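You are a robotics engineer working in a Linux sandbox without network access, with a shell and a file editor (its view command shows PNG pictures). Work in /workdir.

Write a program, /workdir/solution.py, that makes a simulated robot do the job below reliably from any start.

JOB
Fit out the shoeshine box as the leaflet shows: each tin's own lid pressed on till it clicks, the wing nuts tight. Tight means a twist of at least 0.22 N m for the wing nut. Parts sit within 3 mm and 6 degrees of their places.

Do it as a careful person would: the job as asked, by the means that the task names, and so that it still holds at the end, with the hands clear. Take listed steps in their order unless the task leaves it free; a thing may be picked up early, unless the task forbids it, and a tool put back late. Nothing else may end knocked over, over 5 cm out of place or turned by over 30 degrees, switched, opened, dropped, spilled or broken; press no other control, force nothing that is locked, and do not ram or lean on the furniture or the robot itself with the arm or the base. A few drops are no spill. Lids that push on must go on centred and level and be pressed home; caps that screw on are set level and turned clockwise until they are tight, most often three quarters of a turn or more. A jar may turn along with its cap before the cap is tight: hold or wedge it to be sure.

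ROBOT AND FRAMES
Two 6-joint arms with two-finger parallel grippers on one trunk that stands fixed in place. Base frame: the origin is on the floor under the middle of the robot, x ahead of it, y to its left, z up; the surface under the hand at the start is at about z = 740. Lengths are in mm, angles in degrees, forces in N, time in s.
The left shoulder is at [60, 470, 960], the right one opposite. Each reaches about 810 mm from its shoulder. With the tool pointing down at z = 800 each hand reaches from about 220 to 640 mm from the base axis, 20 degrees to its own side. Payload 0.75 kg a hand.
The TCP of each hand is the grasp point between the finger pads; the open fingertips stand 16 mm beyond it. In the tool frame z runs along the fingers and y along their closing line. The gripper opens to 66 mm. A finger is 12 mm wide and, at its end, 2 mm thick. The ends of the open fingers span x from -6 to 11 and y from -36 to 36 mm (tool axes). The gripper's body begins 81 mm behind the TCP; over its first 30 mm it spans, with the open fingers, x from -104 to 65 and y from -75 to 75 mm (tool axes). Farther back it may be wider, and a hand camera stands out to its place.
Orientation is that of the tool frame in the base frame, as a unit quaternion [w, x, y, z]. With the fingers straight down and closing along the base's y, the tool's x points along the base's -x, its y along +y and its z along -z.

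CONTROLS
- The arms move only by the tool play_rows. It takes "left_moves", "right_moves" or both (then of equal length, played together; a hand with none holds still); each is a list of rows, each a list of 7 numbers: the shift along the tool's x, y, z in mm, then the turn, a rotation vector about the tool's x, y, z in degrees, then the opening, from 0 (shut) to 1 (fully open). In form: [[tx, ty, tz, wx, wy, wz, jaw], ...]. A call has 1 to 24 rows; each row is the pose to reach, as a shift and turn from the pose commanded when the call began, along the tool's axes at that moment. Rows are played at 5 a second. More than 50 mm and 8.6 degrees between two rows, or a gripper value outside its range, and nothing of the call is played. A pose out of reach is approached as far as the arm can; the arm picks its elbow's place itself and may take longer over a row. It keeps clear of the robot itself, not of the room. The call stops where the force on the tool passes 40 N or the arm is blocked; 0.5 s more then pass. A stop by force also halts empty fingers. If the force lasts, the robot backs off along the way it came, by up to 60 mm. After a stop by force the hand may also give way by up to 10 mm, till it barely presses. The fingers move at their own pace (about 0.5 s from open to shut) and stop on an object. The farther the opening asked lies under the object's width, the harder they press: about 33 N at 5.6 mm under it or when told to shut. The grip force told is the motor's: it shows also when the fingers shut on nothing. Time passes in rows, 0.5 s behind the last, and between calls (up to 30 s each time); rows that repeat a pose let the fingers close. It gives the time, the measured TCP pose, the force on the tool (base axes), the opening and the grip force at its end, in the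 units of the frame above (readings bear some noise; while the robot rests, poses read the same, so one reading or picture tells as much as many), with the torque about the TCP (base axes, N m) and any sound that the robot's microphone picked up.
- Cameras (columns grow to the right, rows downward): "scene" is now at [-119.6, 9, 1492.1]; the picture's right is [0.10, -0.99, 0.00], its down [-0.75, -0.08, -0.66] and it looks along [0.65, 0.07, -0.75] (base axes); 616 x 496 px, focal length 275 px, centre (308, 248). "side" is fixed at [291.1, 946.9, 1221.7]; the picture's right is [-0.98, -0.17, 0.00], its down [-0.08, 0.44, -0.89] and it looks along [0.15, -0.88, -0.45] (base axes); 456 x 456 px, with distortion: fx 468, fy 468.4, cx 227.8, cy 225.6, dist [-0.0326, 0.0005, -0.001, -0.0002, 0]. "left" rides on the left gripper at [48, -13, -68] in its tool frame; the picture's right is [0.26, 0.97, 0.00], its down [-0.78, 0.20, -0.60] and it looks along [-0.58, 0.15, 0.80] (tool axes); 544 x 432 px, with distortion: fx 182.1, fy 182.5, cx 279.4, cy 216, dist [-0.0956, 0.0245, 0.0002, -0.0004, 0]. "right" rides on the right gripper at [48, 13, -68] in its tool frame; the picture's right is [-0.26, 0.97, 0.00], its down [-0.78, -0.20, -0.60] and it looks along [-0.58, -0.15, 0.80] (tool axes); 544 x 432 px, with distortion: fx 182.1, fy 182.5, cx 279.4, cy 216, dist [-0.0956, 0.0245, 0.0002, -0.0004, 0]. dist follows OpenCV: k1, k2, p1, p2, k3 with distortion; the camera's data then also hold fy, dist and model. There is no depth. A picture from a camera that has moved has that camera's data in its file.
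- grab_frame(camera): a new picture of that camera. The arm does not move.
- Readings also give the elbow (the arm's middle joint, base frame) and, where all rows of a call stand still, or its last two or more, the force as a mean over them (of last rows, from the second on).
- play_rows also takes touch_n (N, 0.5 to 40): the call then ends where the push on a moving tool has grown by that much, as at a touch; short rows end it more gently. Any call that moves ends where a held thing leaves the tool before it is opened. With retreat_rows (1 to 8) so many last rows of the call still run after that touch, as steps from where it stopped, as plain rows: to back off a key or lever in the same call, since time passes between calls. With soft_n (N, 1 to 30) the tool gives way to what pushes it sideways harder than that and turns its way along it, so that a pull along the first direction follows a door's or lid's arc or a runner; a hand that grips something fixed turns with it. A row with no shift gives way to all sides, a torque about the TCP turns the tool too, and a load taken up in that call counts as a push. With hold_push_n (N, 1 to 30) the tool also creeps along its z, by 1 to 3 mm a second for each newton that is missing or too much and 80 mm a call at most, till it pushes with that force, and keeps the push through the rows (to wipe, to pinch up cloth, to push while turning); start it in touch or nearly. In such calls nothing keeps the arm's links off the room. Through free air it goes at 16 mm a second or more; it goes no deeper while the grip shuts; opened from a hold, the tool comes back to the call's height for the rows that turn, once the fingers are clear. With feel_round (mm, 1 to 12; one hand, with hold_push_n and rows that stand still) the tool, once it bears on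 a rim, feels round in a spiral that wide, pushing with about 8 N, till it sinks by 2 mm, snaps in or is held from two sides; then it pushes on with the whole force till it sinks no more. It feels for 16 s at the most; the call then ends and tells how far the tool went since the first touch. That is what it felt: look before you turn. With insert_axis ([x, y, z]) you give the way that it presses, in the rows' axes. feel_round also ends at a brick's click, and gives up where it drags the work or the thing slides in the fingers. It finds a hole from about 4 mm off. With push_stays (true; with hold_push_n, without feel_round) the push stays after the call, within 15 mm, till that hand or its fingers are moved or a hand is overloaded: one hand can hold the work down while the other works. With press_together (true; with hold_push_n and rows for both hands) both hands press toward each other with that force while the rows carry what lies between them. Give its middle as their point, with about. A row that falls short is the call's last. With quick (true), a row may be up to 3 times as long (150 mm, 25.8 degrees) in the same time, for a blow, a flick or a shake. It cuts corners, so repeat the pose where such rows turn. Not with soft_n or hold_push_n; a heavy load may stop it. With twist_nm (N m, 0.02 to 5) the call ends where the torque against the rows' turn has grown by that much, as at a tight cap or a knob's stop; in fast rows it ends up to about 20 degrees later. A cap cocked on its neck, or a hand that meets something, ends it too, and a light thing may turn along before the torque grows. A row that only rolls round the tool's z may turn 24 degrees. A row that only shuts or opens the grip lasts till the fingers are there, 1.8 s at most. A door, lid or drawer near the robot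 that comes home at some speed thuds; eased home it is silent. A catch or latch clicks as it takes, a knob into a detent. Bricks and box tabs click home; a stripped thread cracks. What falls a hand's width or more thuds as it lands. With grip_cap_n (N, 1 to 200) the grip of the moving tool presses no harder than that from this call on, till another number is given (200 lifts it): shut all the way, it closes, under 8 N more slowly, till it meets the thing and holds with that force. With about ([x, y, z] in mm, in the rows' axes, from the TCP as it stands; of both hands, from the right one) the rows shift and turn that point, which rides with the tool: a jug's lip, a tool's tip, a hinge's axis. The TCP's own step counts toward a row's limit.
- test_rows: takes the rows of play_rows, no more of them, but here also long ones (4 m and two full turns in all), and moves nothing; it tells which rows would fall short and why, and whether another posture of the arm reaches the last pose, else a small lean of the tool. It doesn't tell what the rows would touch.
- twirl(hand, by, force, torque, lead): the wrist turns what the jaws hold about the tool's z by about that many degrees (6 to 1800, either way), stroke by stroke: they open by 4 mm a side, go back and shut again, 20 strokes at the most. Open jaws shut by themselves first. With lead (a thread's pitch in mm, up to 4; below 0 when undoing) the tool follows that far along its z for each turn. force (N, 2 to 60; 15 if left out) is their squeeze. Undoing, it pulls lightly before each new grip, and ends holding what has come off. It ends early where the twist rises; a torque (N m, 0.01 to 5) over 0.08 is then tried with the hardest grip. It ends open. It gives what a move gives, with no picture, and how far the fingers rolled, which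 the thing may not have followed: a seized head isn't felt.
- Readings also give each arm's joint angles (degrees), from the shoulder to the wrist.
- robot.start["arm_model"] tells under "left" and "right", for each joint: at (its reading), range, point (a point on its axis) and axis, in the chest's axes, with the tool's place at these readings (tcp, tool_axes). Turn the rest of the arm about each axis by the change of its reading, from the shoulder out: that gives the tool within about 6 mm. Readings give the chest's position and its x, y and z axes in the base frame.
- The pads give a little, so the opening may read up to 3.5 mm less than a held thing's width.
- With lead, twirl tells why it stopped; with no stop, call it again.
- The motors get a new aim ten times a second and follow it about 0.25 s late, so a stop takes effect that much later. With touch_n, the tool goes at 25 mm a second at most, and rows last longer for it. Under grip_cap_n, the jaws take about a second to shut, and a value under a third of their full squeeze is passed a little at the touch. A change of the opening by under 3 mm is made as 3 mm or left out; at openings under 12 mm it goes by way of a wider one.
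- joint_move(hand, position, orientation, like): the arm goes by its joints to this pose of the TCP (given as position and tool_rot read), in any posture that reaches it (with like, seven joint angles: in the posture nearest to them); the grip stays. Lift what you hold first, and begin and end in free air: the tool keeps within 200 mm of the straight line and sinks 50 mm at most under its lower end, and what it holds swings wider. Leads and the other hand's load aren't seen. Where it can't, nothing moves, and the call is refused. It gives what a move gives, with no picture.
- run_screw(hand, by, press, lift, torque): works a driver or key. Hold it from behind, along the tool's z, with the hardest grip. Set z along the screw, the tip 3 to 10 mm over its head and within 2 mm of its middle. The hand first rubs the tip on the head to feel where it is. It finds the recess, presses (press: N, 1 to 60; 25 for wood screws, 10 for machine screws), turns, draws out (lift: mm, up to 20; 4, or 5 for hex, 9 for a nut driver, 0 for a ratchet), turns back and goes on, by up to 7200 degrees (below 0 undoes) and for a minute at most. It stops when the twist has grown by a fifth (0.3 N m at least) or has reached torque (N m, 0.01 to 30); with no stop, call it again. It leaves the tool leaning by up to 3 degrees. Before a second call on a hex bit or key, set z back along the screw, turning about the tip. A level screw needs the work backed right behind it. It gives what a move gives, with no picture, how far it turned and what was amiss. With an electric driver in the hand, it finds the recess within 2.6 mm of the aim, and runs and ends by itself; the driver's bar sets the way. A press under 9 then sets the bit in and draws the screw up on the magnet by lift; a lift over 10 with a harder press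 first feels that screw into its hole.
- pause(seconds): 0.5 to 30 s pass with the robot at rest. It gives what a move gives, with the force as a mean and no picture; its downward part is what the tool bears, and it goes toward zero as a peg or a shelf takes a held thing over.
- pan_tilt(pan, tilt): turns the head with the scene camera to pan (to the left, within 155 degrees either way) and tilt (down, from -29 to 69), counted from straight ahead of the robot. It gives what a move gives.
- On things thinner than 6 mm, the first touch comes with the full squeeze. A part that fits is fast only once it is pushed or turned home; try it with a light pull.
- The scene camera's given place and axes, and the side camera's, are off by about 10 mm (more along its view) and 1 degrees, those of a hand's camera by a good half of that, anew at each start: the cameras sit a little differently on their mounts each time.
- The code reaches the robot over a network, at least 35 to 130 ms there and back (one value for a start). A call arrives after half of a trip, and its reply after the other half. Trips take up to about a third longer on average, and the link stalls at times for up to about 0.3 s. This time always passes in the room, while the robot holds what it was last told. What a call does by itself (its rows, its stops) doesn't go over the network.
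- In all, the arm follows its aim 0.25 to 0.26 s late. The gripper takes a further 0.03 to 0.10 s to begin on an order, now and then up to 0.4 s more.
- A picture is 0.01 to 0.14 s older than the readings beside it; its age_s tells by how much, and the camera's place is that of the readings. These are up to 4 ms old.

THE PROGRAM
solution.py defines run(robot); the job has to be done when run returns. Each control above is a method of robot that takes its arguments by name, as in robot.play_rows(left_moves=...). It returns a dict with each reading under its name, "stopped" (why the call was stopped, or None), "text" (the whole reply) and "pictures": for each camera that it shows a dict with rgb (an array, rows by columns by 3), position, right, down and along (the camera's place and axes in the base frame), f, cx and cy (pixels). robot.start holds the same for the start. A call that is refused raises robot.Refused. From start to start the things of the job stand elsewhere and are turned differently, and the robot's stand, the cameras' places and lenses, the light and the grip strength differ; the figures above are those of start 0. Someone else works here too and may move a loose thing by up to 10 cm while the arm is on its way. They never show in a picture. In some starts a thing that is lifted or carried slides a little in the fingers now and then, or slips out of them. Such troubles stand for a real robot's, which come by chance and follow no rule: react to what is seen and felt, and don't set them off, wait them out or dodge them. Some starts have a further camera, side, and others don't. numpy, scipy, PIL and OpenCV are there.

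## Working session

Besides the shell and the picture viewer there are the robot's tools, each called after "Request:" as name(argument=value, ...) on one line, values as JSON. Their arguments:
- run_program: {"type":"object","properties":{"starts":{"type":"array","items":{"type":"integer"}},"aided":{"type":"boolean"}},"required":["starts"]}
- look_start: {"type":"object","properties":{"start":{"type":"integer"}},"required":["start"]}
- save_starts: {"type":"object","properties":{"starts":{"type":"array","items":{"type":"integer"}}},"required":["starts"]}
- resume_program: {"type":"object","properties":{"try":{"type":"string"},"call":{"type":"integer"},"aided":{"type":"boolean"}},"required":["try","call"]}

Start 0 reads:
clock: 0.0
left_position: [274.0, 93.1, 1054.6]
left_tool_rot: [-0.003, 0.001, 1.0, 0.007]
left_wrist_force: [0.2, -0.6, 0.4]
left_wrist_torque: [-0.04, -0.07, -0.01]
left_gripper_width: 66.0
left_grip_force: 0.1
left_joint angles: [60.5, 15.5, 0.0, 70.4, 0.0, 95.0, 60.3]
left_elbow: [128.1, 350.0, 1232.9]
right_position: [312.1, -164.9, 1069.3]
right_tool_rot: [-0.004, -0.002, 1.0, -0.005]
right_wrist_force: [-0.2, 0.0, 0.2]
right_wrist_torque: [-0.01, 0.05, -0.04]
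right_gripper_width: 66.0
right_grip_force: 0.1
right_joint angles: [50.4, 7.7, 0.0, 78.6, 0.0, 94.5, 50.2]
right_elbow: [122.9, -394.0, 1249.1]
chest position: [-0.0, -0.2, 959.9]
chest axes: [[1.0, 0.0004, 0.0], [-0.0004, 1.0, 0.0], [0.0, 0.0, 1.0]]
head pan, tilt: [5.9, 49.0]
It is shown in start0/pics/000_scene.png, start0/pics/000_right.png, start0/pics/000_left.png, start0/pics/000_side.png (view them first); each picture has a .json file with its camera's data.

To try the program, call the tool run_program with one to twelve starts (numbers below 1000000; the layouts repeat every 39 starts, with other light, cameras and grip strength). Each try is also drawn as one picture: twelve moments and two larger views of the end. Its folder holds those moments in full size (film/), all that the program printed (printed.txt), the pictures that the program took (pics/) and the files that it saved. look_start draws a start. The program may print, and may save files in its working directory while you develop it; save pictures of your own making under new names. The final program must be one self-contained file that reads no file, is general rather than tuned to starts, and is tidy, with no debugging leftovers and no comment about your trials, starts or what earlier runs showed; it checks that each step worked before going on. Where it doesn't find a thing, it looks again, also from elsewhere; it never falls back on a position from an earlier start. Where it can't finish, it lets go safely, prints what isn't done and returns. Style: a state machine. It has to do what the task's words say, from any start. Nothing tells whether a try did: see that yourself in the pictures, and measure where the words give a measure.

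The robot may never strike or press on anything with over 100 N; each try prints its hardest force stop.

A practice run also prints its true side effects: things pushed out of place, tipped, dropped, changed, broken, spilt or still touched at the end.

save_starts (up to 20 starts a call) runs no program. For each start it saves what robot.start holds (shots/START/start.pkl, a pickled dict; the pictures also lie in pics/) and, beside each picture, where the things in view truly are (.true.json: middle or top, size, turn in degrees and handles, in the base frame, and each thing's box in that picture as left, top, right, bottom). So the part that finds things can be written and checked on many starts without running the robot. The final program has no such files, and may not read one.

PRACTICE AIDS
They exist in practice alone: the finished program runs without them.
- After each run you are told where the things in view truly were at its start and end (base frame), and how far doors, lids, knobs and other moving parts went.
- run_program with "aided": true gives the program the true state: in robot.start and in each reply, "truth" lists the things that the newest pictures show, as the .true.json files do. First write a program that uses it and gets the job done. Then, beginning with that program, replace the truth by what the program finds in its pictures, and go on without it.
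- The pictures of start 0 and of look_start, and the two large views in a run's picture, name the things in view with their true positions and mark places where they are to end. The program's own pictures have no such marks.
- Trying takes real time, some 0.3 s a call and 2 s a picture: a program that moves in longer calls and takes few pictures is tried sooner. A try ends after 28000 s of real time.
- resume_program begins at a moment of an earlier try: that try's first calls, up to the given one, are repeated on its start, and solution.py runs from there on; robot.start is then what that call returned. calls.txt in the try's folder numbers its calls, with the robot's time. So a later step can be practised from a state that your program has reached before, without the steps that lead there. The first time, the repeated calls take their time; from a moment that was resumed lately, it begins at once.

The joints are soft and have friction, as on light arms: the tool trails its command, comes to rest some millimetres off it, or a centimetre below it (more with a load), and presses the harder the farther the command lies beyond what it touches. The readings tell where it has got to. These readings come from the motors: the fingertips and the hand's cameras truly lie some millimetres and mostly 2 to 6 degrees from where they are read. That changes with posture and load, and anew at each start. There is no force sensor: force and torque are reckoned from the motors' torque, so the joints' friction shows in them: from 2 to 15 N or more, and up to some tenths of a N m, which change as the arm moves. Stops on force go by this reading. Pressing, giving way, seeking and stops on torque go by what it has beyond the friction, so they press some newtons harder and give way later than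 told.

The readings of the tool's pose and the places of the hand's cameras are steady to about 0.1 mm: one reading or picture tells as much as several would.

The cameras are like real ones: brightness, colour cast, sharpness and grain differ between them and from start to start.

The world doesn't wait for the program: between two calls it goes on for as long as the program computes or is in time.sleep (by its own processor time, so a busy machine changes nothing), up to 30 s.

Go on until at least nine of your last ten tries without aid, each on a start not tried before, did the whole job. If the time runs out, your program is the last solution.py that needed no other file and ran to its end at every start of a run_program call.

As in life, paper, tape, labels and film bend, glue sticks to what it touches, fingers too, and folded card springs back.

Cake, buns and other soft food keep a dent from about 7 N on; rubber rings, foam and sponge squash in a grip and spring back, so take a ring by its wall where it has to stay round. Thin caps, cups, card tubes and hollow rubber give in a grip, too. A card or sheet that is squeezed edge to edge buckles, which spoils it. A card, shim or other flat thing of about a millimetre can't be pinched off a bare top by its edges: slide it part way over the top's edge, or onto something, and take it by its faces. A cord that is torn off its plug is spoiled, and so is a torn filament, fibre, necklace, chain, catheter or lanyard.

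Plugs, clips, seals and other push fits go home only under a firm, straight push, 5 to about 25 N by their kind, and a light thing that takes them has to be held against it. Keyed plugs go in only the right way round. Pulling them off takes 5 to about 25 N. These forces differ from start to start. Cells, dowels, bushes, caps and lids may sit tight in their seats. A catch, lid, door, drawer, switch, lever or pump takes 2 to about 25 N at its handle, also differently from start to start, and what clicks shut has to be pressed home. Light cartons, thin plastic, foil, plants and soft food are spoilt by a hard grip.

```bash
cd /workdir; ls -laR . | head -50; cat start0/pics/*.json; nproc; free -g; python3 -V; pip list 2>/dev/null
```

```text
.:
total 16
drwxr-xr-x  4 agent agent 4096 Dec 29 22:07 .
drwxr-xr-x 22 root  root  4096 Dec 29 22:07 ..
drwxr-xr-x  2 agent agent 4096 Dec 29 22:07 pics
drwxr-xr-x  3 agent agent 4096 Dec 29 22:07 start0

./pics:
total 8
drwxr-xr-x 2 agent agent 4096 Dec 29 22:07 .
drwxr-xr-x 4 agent agent 4096 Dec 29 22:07 ..

./start0:
total 12
drwxr-xr-x 3 agent agent 4096 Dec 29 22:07 .
drwxr-xr-x 4 agent agent 4096 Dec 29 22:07 ..
drwxr-xr-x 2 agent agent 4096 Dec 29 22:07 pics

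./start0/pics:
total 1396
drwxr-xr-x 2 agent agent   4096 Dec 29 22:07 .
drwxr-xr-x 3 agent agent   4096 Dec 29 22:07 ..
-rw-r--r-- 1 agent agent    273 Jan  1  1970 000_left.json
-rw-r--r-- 1 agent agent 389042 Jan  1  1970 000_left.png
-rw-r--r-- 1 agent agent    274 Jan  1  1970 000_right.json
-rw-r--r-- 1 agent agent 301565 Jan  1  1970 000_right.png
-rw-r--r-- 1 agent agent    195 Jan  1  1970 000_scene.json
-rw-r--r-- 1 agent agent 425553 Jan  1  1970 000_scene.png
-rw-r--r-- 1 agent agent    275 Jan  1  1970 000_side.json
-rw-r--r-- 1 agent agent 284257 Jan  1  1970 000_side.png
{"position": [226.1, 80.1, 1123.5], "right": [-0.2537, 0.9671, 0.0151], "down": [0.7797, 0.1953, 0.5948], "along": [0.5723, 0.1627, -0.8037], "f": 182.1, "cx": 279.4, "cy": 216.0, "fy": 182.5, "dist": [-0.0956, 0.0245, 0.0002, -0.0004, 0], "model": "radial", "age_s": 0.12}{"position": [265.3, -151.5, 1137.4], "right": [0.252, 0.9676, -0.0126], "down": [0.781, -0.1956, 0.5931], "along": [0.5714, -0.1593, -0.805], "f": 182.1, "cx": 279.4, "cy": 216.0, "fy": 182.5, "dist": [-0.0956, 0.0245, 0.0002, -0.0004, 0], "model": "radial", "age_s": 0.12}{"position": [-119.6, 9.0, 1492.1], "right": [0.1033, -0.9947, 0.0], "down": [-0.7503, -0.0779, -0.6564], "along": [0.6529, 0.0678, -0.7544], "f": 275.0, "cx": 308.0, "cy": 248.0, "age_s": 0.131}{"position": [291.1, 946.9, 1221.7], "right": [-0.985, -0.1726, 0.0], "down": [-0.0773, 0.4411, -0.8941], "along": [0.1543, -0.8807, -0.4479], "f": 468.0, "cx": 227.8, "cy": 225.6, "fy": 468.4, "dist": [-0.0326, 0.0005, -0.001, -0.0002, 0], "model": "radial", "age_s": 0.112}2
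               total        used        free      shared  buff/cache   available
Mem:               3           0           3           0           0           3
Swap:              0           0           0
Python 3.13.15
```

View /workdir/start0/pics/000_scene.png

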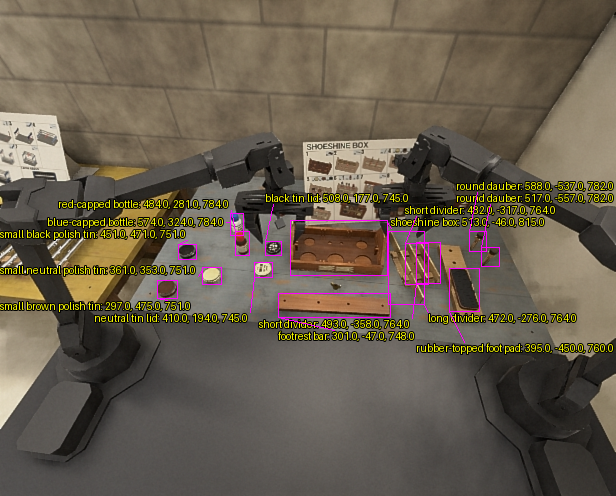

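View /workdir/start0/pics/000_right.png

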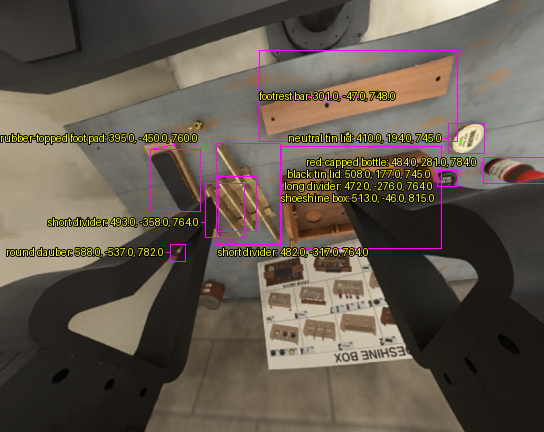

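View /workdir/start0/pics/000_left.png

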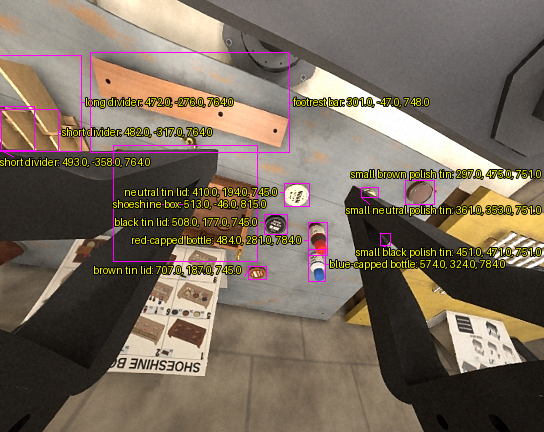

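View /workdir/start0/pics/000_side.png

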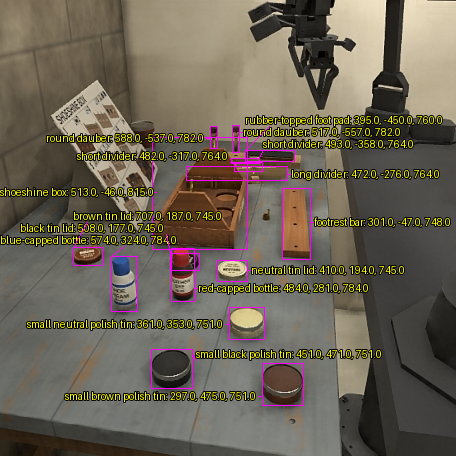

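Request:
save_starts(starts=[0,1,2,3,4,5,6,7,8,9,10,11,12,13,14,15,16,17,18,19])

```text
shots/0: start.pkl, pics/000_scene.true.json, pics/000_right.true.json, pics/000_left.true.json, pics/000_side.true.json
shots/1: start.pkl, pics/000_scene.true.json, pics/000_right.true.json, pics/000_left.true.json, pics/000_side.true.json
shots/2: start.pkl, pics/000_scene.true.json, pics/000_right.true.json, pics/000_left.true.json, pics/000_side.true.json
shots/3: start.pkl, pics/000_scene.true.json, pics/000_right.true.json, pics/000_left.true.json, pics/000_side.true.json
shots/4: start.pkl, pics/000_scene.true.json, pics/000_right.true.json, pics/000_left.true.json, pics/000_side.true.json
shots/5: start.pkl, pics/000_scene.true.json, pics/000_right.true.json, pics/000_left.true.json, pics/000_side.true.json
shots/6: start.pkl, pics/000_scene.true.json, pics/000_right.true.json, pics/000_left.true.json, pics/000_side.true.json
shots/7: start.pkl, pics/000_scene.true.json, pics/000_right.true.json, pics/000_left.true.json, pics/000_side.true.json
shots/8: start.pkl, pics/000_scene.true.json, pics/000_right.true.json, pics/000_left.true.json, pics/000_side.true.json
shots/9: start.pkl, pics/000_scene.true.json, pics/000_right.true.json, pics/000_left.true.json, pics/000_side.true.json
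shots/10: start.pkl, pics/000_scene.true.json, pics/000_right.true.json, pics/000_left.true.json, pics/000_side.true.json
shots/11: start.pkl, pics/000_scene.true.json, pics/000_right.true.json, pics/000_left.true.json, pics/000_side.true.json
shots/12: start.pkl, pics/000_scene.true.json, pics/000_right.true.json, pics/000_left.true.json, pics/000_side.true.json
shots/13: start.pkl, pics/000_scene.true.json, pics/000_right.true.json, pics/000_left.true.json, pics/000_side.true.json
shots/14: start.pkl, pics/000_scene.true.json, pics/000_right.true.json, pics/000_left.true.json, pics/000_side.true.json
shots/15: start.pkl, pics/000_scene.true.json, pics/000_right.true.json, pics/000_left.true.json, pics/000_side.true.json
shots/16: start.pkl, pics/000_scene.true.json, pics/000_right.true.json, pics/000_left.true.json, pics/000_side.true.json
shots/17: start.pkl, pics/000_scene.true.json, pics/000_right.true.json, pics/000_left.true.json, pics/000_side.true.json
shots/18: start.pkl, pics/000_scene.true.json, pics/000_right.true.json, pics/000_left.true.json, pics/000_side.true.json
shots/19: start.pkl, pics/000_scene.true.json, pics/000_right.true.json, pics/000_left.true.json, pics/000_side.true.json
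```

```bash
cd /workdir; ls -R shots | head -40; cat shots/0/pics/*scene.true.json; python3 -c "
import numpy, scipy, cv2, PIL; print(numpy.__version__, scipy.__version__, cv2.__version__, PIL.__version__)
import pkgutil; print([m.name for m in pkgutil.iter_modules() if 'site-packages' in str(m.module_finder)])"; which gcc g++ cc
```

```text
shots:
0
1
10
11
12
13
14
15
16
17
18
19
2
3
4
5
6
7
8
9

shots/0:
pics
start.pkl

shots/0/pics:
000_left.json
000_left.png
000_left.true.json
000_right.json
000_right.png
000_right.true.json
000_scene.json
000_scene.png
000_scene.true.json
000_side.json
000_side.png
000_side.true.json

{"time_s": 0.0, "things": [{"name": "shoeshine box", "centre": [513.0, -46.0, 815.0], "size": [306.0, 172.0, 150.0], "yaw": -88.0, "tilt": 0, "foot_top_z": [740.0, 890.0], "box": [290, 220, 387, 275]}, {"name": "long divider", "centre": [472.0, -276.0, 764.0], "size": [282.0, 4.0, 36.0], "yaw": 15.0, "tilt": 0, "foot_top_z": [746.0, 782.0], "box": [388, 231, 424, 304]}, {"name": "short divider", "centre": [482.0, -317.0, 764.0], "size": [150.0, 4.0, 36.0], "yaw": 15.0, "tilt": 0, "foot_top_z": [746.0, 782.0], "box": [405, 243, 428, 284]}, {"name": "short divider", "centre": [493.0, -358.0, 764.0], "size": [150.0, 4.0, 36.0], "yaw": 15.0, "tilt": 0, "foot_top_z": [746.0, 782.0], "box": [416, 242, 440, 283]}, {"name": "small black polish tin", "centre": [451.0, 471.0, 751.0], "size": [55.0, 55.0, 22.0], "yaw": -126.0, "tilt": 0, "foot_top_z": [740.0, 762.0], "box": [178, 244, 196, 259]}, {"name": "small brown polish tin", "centre": [297.0, 475.0, 751.0], "size": [55.0, 55.0, 22.0], "yaw": 114.0, "tilt": 0, "foot_top_z": [740.0, 762.0], "box": [157, 280, 177, 298]}, {"name": "small neutral polish tin", "centre": [361.0, 353.0, 751.0], "size": [55.0, 55.0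, 22.0], "yaw": -101.0, "tilt": 0, "foot_top_z": [740.0, 762.0], "box": [202, 267, 221, 284]}, {"name": "blue-capped bottle", "centre": [574.0, 324.0, 784.0], "size": [38.0, 38.0, 89.0], "yaw": -12.0, "tilt": 0, "foot_top_z": [740.0, 829.0], "box": [230, 213, 243, 235]}, {"name": "red-capped bottle", "centre": [484.0, 281.0, 784.0], "size": [38.0, 38.0, 89.0], "yaw": 180.0, "tilt": 0, "foot_top_z": [740.0, 829.0], "box": [235, 231, 249, 255]}, {"name": "round dauber", "centre": [517.0, -557.0, 782.0], "size": [26.0, 26.0, 84.0], "yaw": 79.0, "tilt": 0, "foot_top_z": [740.0, 824.0], "box": [481, 247, 499, 266]}, {"name": "round dauber", "centre": [588.0, -537.0, 782.0], "size": [26.0, 26.0, 84.0], "yaw": -123.0, "tilt": 0, "foot_top_z": [740.0, 824.0], "box": [469, 231, 486, 251]}, {"name": "footrest bar", "centre": [301.0, -47.0, 748.0], "size": [332.0, 54.0, 16.0], "yaw": 93.0, "tilt": 0, "foot_top_z": [740.0, 756.0], "box": [278, 293, 390, 317]}, {"name": "rubber-topped foot pad", "centre": [395.0, -450.0, 760.0], "size": [150.0, 56.0, 25.0], "yaw": 0.0, "tilt": 0, "foot_top_z": [748.0, 773.0], "box": [449, 268, 479, 311]}, {"name": "black tin lid", "centre": [508.0, 177.0, 745.0], "size": [58.0, 58.0, 10.0], "yaw": 87.0, "tilt": 0, "foot_top_z": [740.0, 750.0], "box": [265, 241, 281, 255]}, {"name": "brown tin lid", "centre": [707.0, 187.0, 745.0], "size": [58.0, 58.0, 10.0], "yaw": 31.0, "tilt": 0, "foot_top_z": [740.0, 750.0]}, {"name": "neutral tin lid", "centre": [410.0, 194.0, 745.0], "size": [58.0, 58.0, 10.0], "yaw": -174.0, "tilt": 0, "foot_top_z": [740.0, 750.0], "box": [254, 262, 272, 277]}]}2.3.5 1.16.1 4.12.0 12.3.0
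['OpenGL', 'PIL', 'absl', 'etils', 'fsspec', 'glfw', 'importlib_resources', 'mujoco', 'numpy', 'scipy', 'typing_extensions', 'zipp']which: no gcc in (/usr/local/sbin:/usr/local/bin:/usr/sbin:/usr/bin:/sbin:/bin)
which: no g++ in (/usr/local/sbin:/usr/local/bin:/usr/sbin:/usr/bin:/sbin:/bin)
which: no cc in (/usr/local/sbin:/usr/local/bin:/usr/sbin:/usr/bin:/sbin:/bin)
```

Request:
save_starts(starts=[20,21,22,23,24,25,26,27,28,29,30,31,32,33,34,35,36,37,38])

```text
shots/20: start.pkl, pics/000_scene.true.json, pics/000_right.true.json, pics/000_left.true.json, pics/000_side.true.json
shots/21: start.pkl, pics/000_scene.true.json, pics/000_right.true.json, pics/000_left.true.json, pics/000_side.true.json
shots/22: start.pkl, pics/000_scene.true.json, pics/000_right.true.json, pics/000_left.true.json, pics/000_side.true.json
shots/23: start.pkl, pics/000_scene.true.json, pics/000_right.true.json, pics/000_left.true.json, pics/000_side.true.json
shots/24: start.pkl, pics/000_scene.true.json, pics/000_right.true.json, pics/000_left.true.json, pics/000_side.true.json
shots/25: start.pkl, pics/000_scene.true.json, pics/000_right.true.json, pics/000_left.true.json, pics/000_side.true.json
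shots/26: start.pkl, pics/000_scene.true.json, pics/000_right.true.json, pics/000_left.true.json, pics/000_side.true.json
shots/27: start.pkl, pics/000_scene.true.json, pics/000_right.true.json, pics/000_left.true.json, pics/000_side.true.json
shots/28: start.pkl, pics/000_scene.true.json, pics/000_right.true.json, pics/000_left.true.json, pics/000_side.true.json
shots/29: start.pkl, pics/000_scene.true.json, pics/000_right.true.json, pics/000_left.true.json, pics/000_side.true.json
shots/30: start.pkl, pics/000_scene.true.json, pics/000_right.true.json, pics/000_left.true.json, pics/000_side.true.json
shots/31: start.pkl, pics/000_scene.true.json, pics/000_right.true.json, pics/000_left.true.json, pics/000_side.true.json
shots/32: start.pkl, pics/000_scene.true.json, pics/000_right.true.json, pics/000_left.true.json, pics/000_side.true.json
shots/33: start.pkl, pics/000_scene.true.json, pics/000_right.true.json, pics/000_left.true.json, pics/000_side.true.json
shots/34: start.pkl, pics/000_scene.true.json, pics/000_right.true.json, pics/000_left.true.json, pics/000_side.true.json
shots/35: start.pkl, pics/000_scene.true.json, pics/000_right.true.json, pics/000_left.true.json, pics/000_side.true.json
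shots/36: start.pkl, pics/000_scene.true.json, pics/000_right.true.json, pics/000_left.true.json, pics/000_side.true.json
shots/37: start.pkl, pics/000_scene.true.json, pics/000_right.true.json, pics/000_left.true.json, pics/000_side.true.json
shots/38: start.pkl, pics/000_scene.true.json, pics/000_right.true.json, pics/000_left.true.json, pics/000_side.true.json
```

```bash
cd /workdir; python3 -c "
import pickle
s=pickle.load(open('shots/0/start.pkl','rb'))
for k,v in s.items():
    if k=='pictures':
        for c,p in v.items(): print(c,{a:(b if a!='rgb' else b.shape) for a,b in p.items()})
    else: print(k,':',v)
"
mkdir -p tmp; python3 -c "
import cv2
a=cv2.imread('shots/0/pics/000_scene.png'); cv2.imwrite('tmp/a.png',cv2.resize(a[120:340,140:520],None,fx=4,fy=4,interpolation=cv2.INTER_CUBIC))
a=cv2.imread('shots/0/pics/000_side.png'); cv2.imwrite('tmp/b.png',cv2.resize(a[60:420,30:350],None,fx=4,fy=4,interpolation=cv2.INTER_CUBIC))
"
```

```text
stopped : None
text : clock: 0.0
left_position: [274.0, 93.1, 1054.6]
left_tool_rot: [-0.003, 0.001, 1.0, 0.007]
left_wrist_force: [0.2, -0.6, 0.4]
left_wrist_torque: [-0.04, -0.07, -0.01]
left_gripper_width: 66.0
left_grip_force: 0.1
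left_joint angles: [60.5, 15.5, 0.0, 70.4, 0.0, 95.0, 60.3]
left_elbow: [128.1, 350.0, 1232.9]
right_position: [312.1, -164.9, 1069.3]
right_tool_rot: [-0.004, -0.002, 1.0, -0.005]
right_wrist_force: [-0.2, 0.0, 0.2]
right_wrist_torque: [-0.01, 0.05, -0.04]
right_gripper_width: 66.0
right_grip_force: 0.1
right_joint angles: [50.4, 7.7, 0.0, 78.6, 0.0, 94.5, 50.2]
right_elbow: [122.9, -394.0, 1249.1]
chest position: [-0.0, -0.2, 959.9]
chest axes: [[1.0, 0.0004, 0.0], [-0.0004, 1.0, 0.0], [0.0, 0.0, 1.0]]
head pan, tilt: [5.9, 49.0]
clock : 0.0
left_position : [274.0, 93.1, 1054.6]
left_tool_rot : [-0.003, 0.001, 1.0, 0.007]
left_wrist_force : [0.2, -0.6, 0.4]
left_wrist_torque : [-0.04, -0.07, -0.01]
left_gripper_width : 66.0
left_grip_force : 0.1
left_joint angles : [60.5, 15.5, 0.0, 70.4, 0.0, 95.0, 60.3]
left_elbow : [128.1, 350.0, 1232.9]
right_position : [312.1, -164.9, 1069.3]
right_tool_rot : [-0.004, -0.002, 1.0, -0.005]
right_wrist_force : [-0.2, 0.0, 0.2]
right_wrist_torque : [-0.01, 0.05, -0.04]
right_gripper_width : 66.0
right_grip_force : 0.1
right_joint angles : [50.4, 7.7, 0.0, 78.6, 0.0, 94.5, 50.2]
right_elbow : [122.9, -394.0, 1249.1]
chest position : [-0.0, -0.2, 959.9]
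chest axes : [[1.0, 0.0004, 0.0], [-0.0004, 1.0, 0.0], [0.0, 0.0, 1.0]]
head pan, tilt : [5.9, 49.0]
scene {'position': array([-119.6,    9. , 1492.1]), 'right': array([ 0.1033, -0.9947,  0.    ]), 'down': array([-0.7503, -0.0779, -0.6564]), 'along': array([ 0.6529,  0.0678, -0.7544]), 'f': 275.0, 'cx': 308.0, 'cy': 248.0, 'age_s': 0.131, 'rgb': (496, 616, 3)}
right {'position': array([ 265.3, -151.5, 1137.4]), 'right': array([ 0.252 ,  0.9676, -0.0126]), 'down': array([ 0.781 , -0.1956,  0.5931]), 'along': array([ 0.5714, -0.1593, -0.805 ]), 'f': 182.1, 'cx': 279.4, 'cy': 216.0, 'fy': 182.5, 'dist': array([-0.0956,  0.0245,  0.0002, -0.0004,  0.    ]), 'model': 'radial', 'age_s': 0.12, 'rgb': (432, 544, 3)}
left {'position': array([ 226.1,   80.1, 1123.5]), 'right': array([-0.2537,  0.9671,  0.0151]), 'down': array([0.7797, 0.1953, 0.5948]), 'along': array([ 0.5723,  0.1627, -0.8037]), 'f': 182.1, 'cx': 279.4, 'cy': 216.0, 'fy': 182.5, 'dist': array([-0.0956,  0.0245,  0.0002, -0.0004,  0.    ]), 'model': 'radial', 'age_s': 0.12, 'rgb': (432, 544, 3)}
side {'position': array([ 291.1,  946.9, 1221.7]), 'right': array([-0.985 , -0.1726,  0.    ]), 'down': array([-0.0773,  0.4411, -0.8941]), 'along': array([ 0.1543, -0.8807, -0.4479]), 'f': 468.0, 'cx': 227.8, 'cy': 225.6, 'fy': 468.4, 'dist': array([-0.0326,  0.0005, -0.001 , -0.0002,  0.    ]), 'model': 'radial', 'age_s': 0.112, 'rgb': (456, 456, 3)}
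arm_model : {'left': {'at': [60.45, 15.49, 0.01, 70.42, -0.02, 95.03, 60.26], 'range': [[-175.0, 175.0], [-104.0, 70.0], [0.0, 0.0], [2.0, 178.0], [-175.0, 175.0], [-105.0, 126.0], [-175.0, 175.0]], 'point': [[60.0, 470.0, -48.0], [60.0, 470.0, 0.0], [60.0, 470.0, 0.0], [127.8, 350.4, 273.2], [226.2, 176.8, 287.5], [275.4, 90.1, 294.6], [274.6, 91.6, 189.9]], 'axis': [[0.0, 0.0, -1.0], [0.8699, 0.4932, 0.0], [0.0, 0.0, 0.0], [0.8699, 0.4932, 0.0], [-0.4919, 0.8677, -0.0714], [0.8699, 0.4932, 0.0003], [0.0078, -0.0143, 0.9999]], 'slides': [False, False, False, False, False, False, False], 'tcp': [273.9, 92.9, 94.9], 'tool_axes': [[-1.0, 0.0025, 0.007], [0.0026, 0.9999, 0.0143], [-0.007, 0.0143, -0.9999]]}, 'right': {'at': [50.44, 7.65, 0.0, 78.62, 0.01, 94.55, 50.17], 'range': [[-175.0, 175.0], [-104.0, 70.0], [0.0, 0.0], [2.0, 178.0], [-175.0, 175.0], [-105.0, 126.0], [-175.0, 175.0]], 'point': [[60.0, -470.0, -48.1], [60.0, -470.0, 0.0], [60.0, -470.0, 0.0], [123.0, -393.7, 289.4], [250.1, -239.8, 302.4], [313.7, -162.9, 308.9], [312.7, -164.0, 204.2]], 'axis': [[0.0, 0.0, 1.0], [-0.771, 0.6369, 0.0], [0.0, 0.0, 0.0], [-0.771, 0.6369, 0.0], [0.6355, 0.7693, 0.065], [-0.771, 0.6369, 0.0002], [-0.0093, -0.0108, -0.9999]], 'slides': [False, False, False, False, False, False, False], 'tcp': [311.9, -165.1, 109.2], 'tool_axes': [[-1.0, -0.0039, 0.0085], [-0.004, 0.9999, -0.0108], [-0.0085, -0.0108, -0.9999]]}}
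```

View /workdir/tmp/a.png

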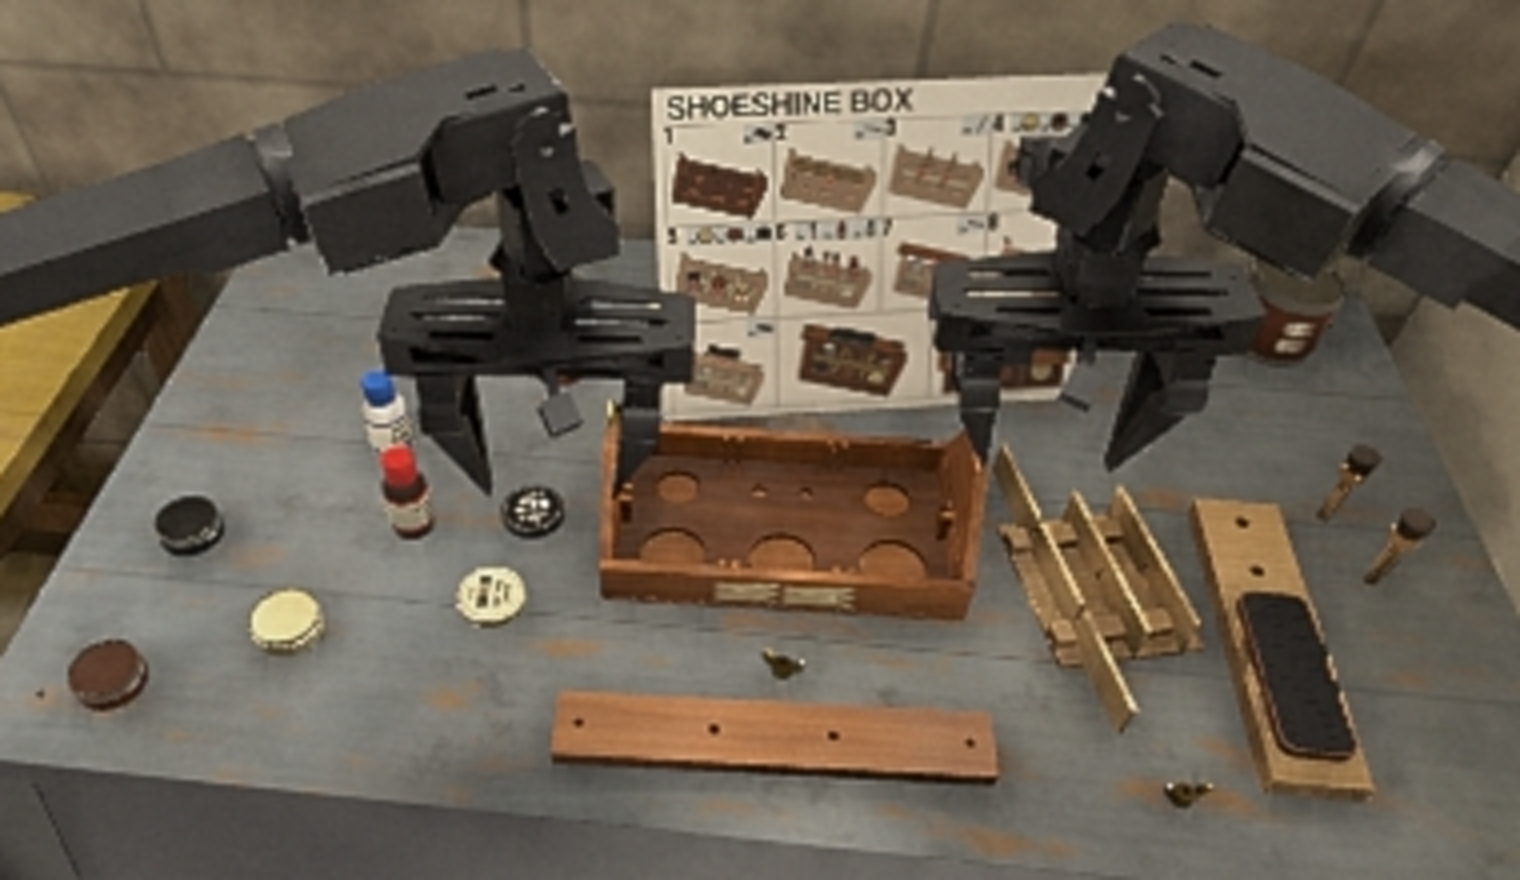

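View /workdir/tmp/b.png

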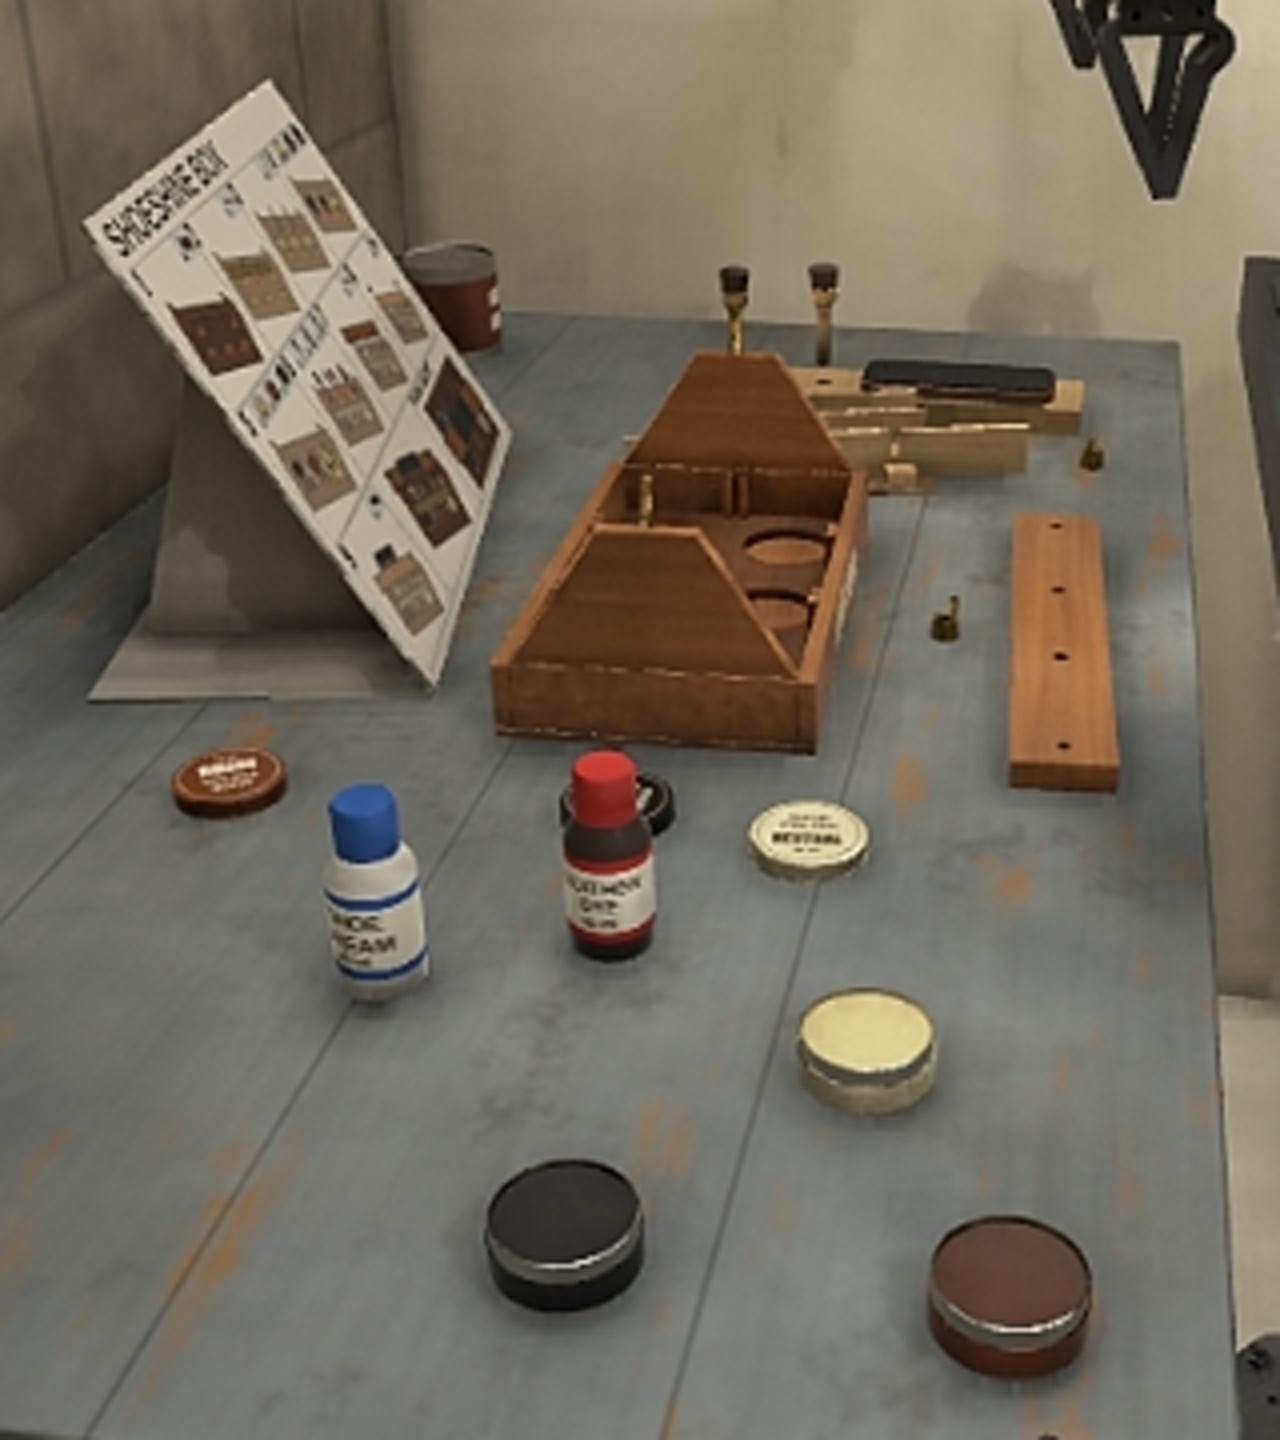

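```bash
cd /workdir; cat > tmp/m.py <<'E'
import cv2,numpy as np
for k in range(0,39,12):
    ims=[]
    for i in range(k,k+12):
        if i<39:
            a=cv2.imread(f'shots/{i}/pics/000_scene.png')[110:370,60:560].copy()
            cv2.putText(a,str(i),(5,20),0,0.7,(0,255,255),2)
        else: a=np.zeros((260,500,3),np.uint8)
        ims.append(a)
    m=np.vstack([np.hstack(ims[r*3:r*3+3]) for r in range(4)])
    cv2.imwrite(f'tmp/m{k}.png',cv2.resize(m,None,fx=1.25,fy=1.25,interpolation=cv2.INTER_CUBIC))
E
python3 tmp/m.py; ls shots/*/pics/000_side.png | wc -l
```

```text
39
```

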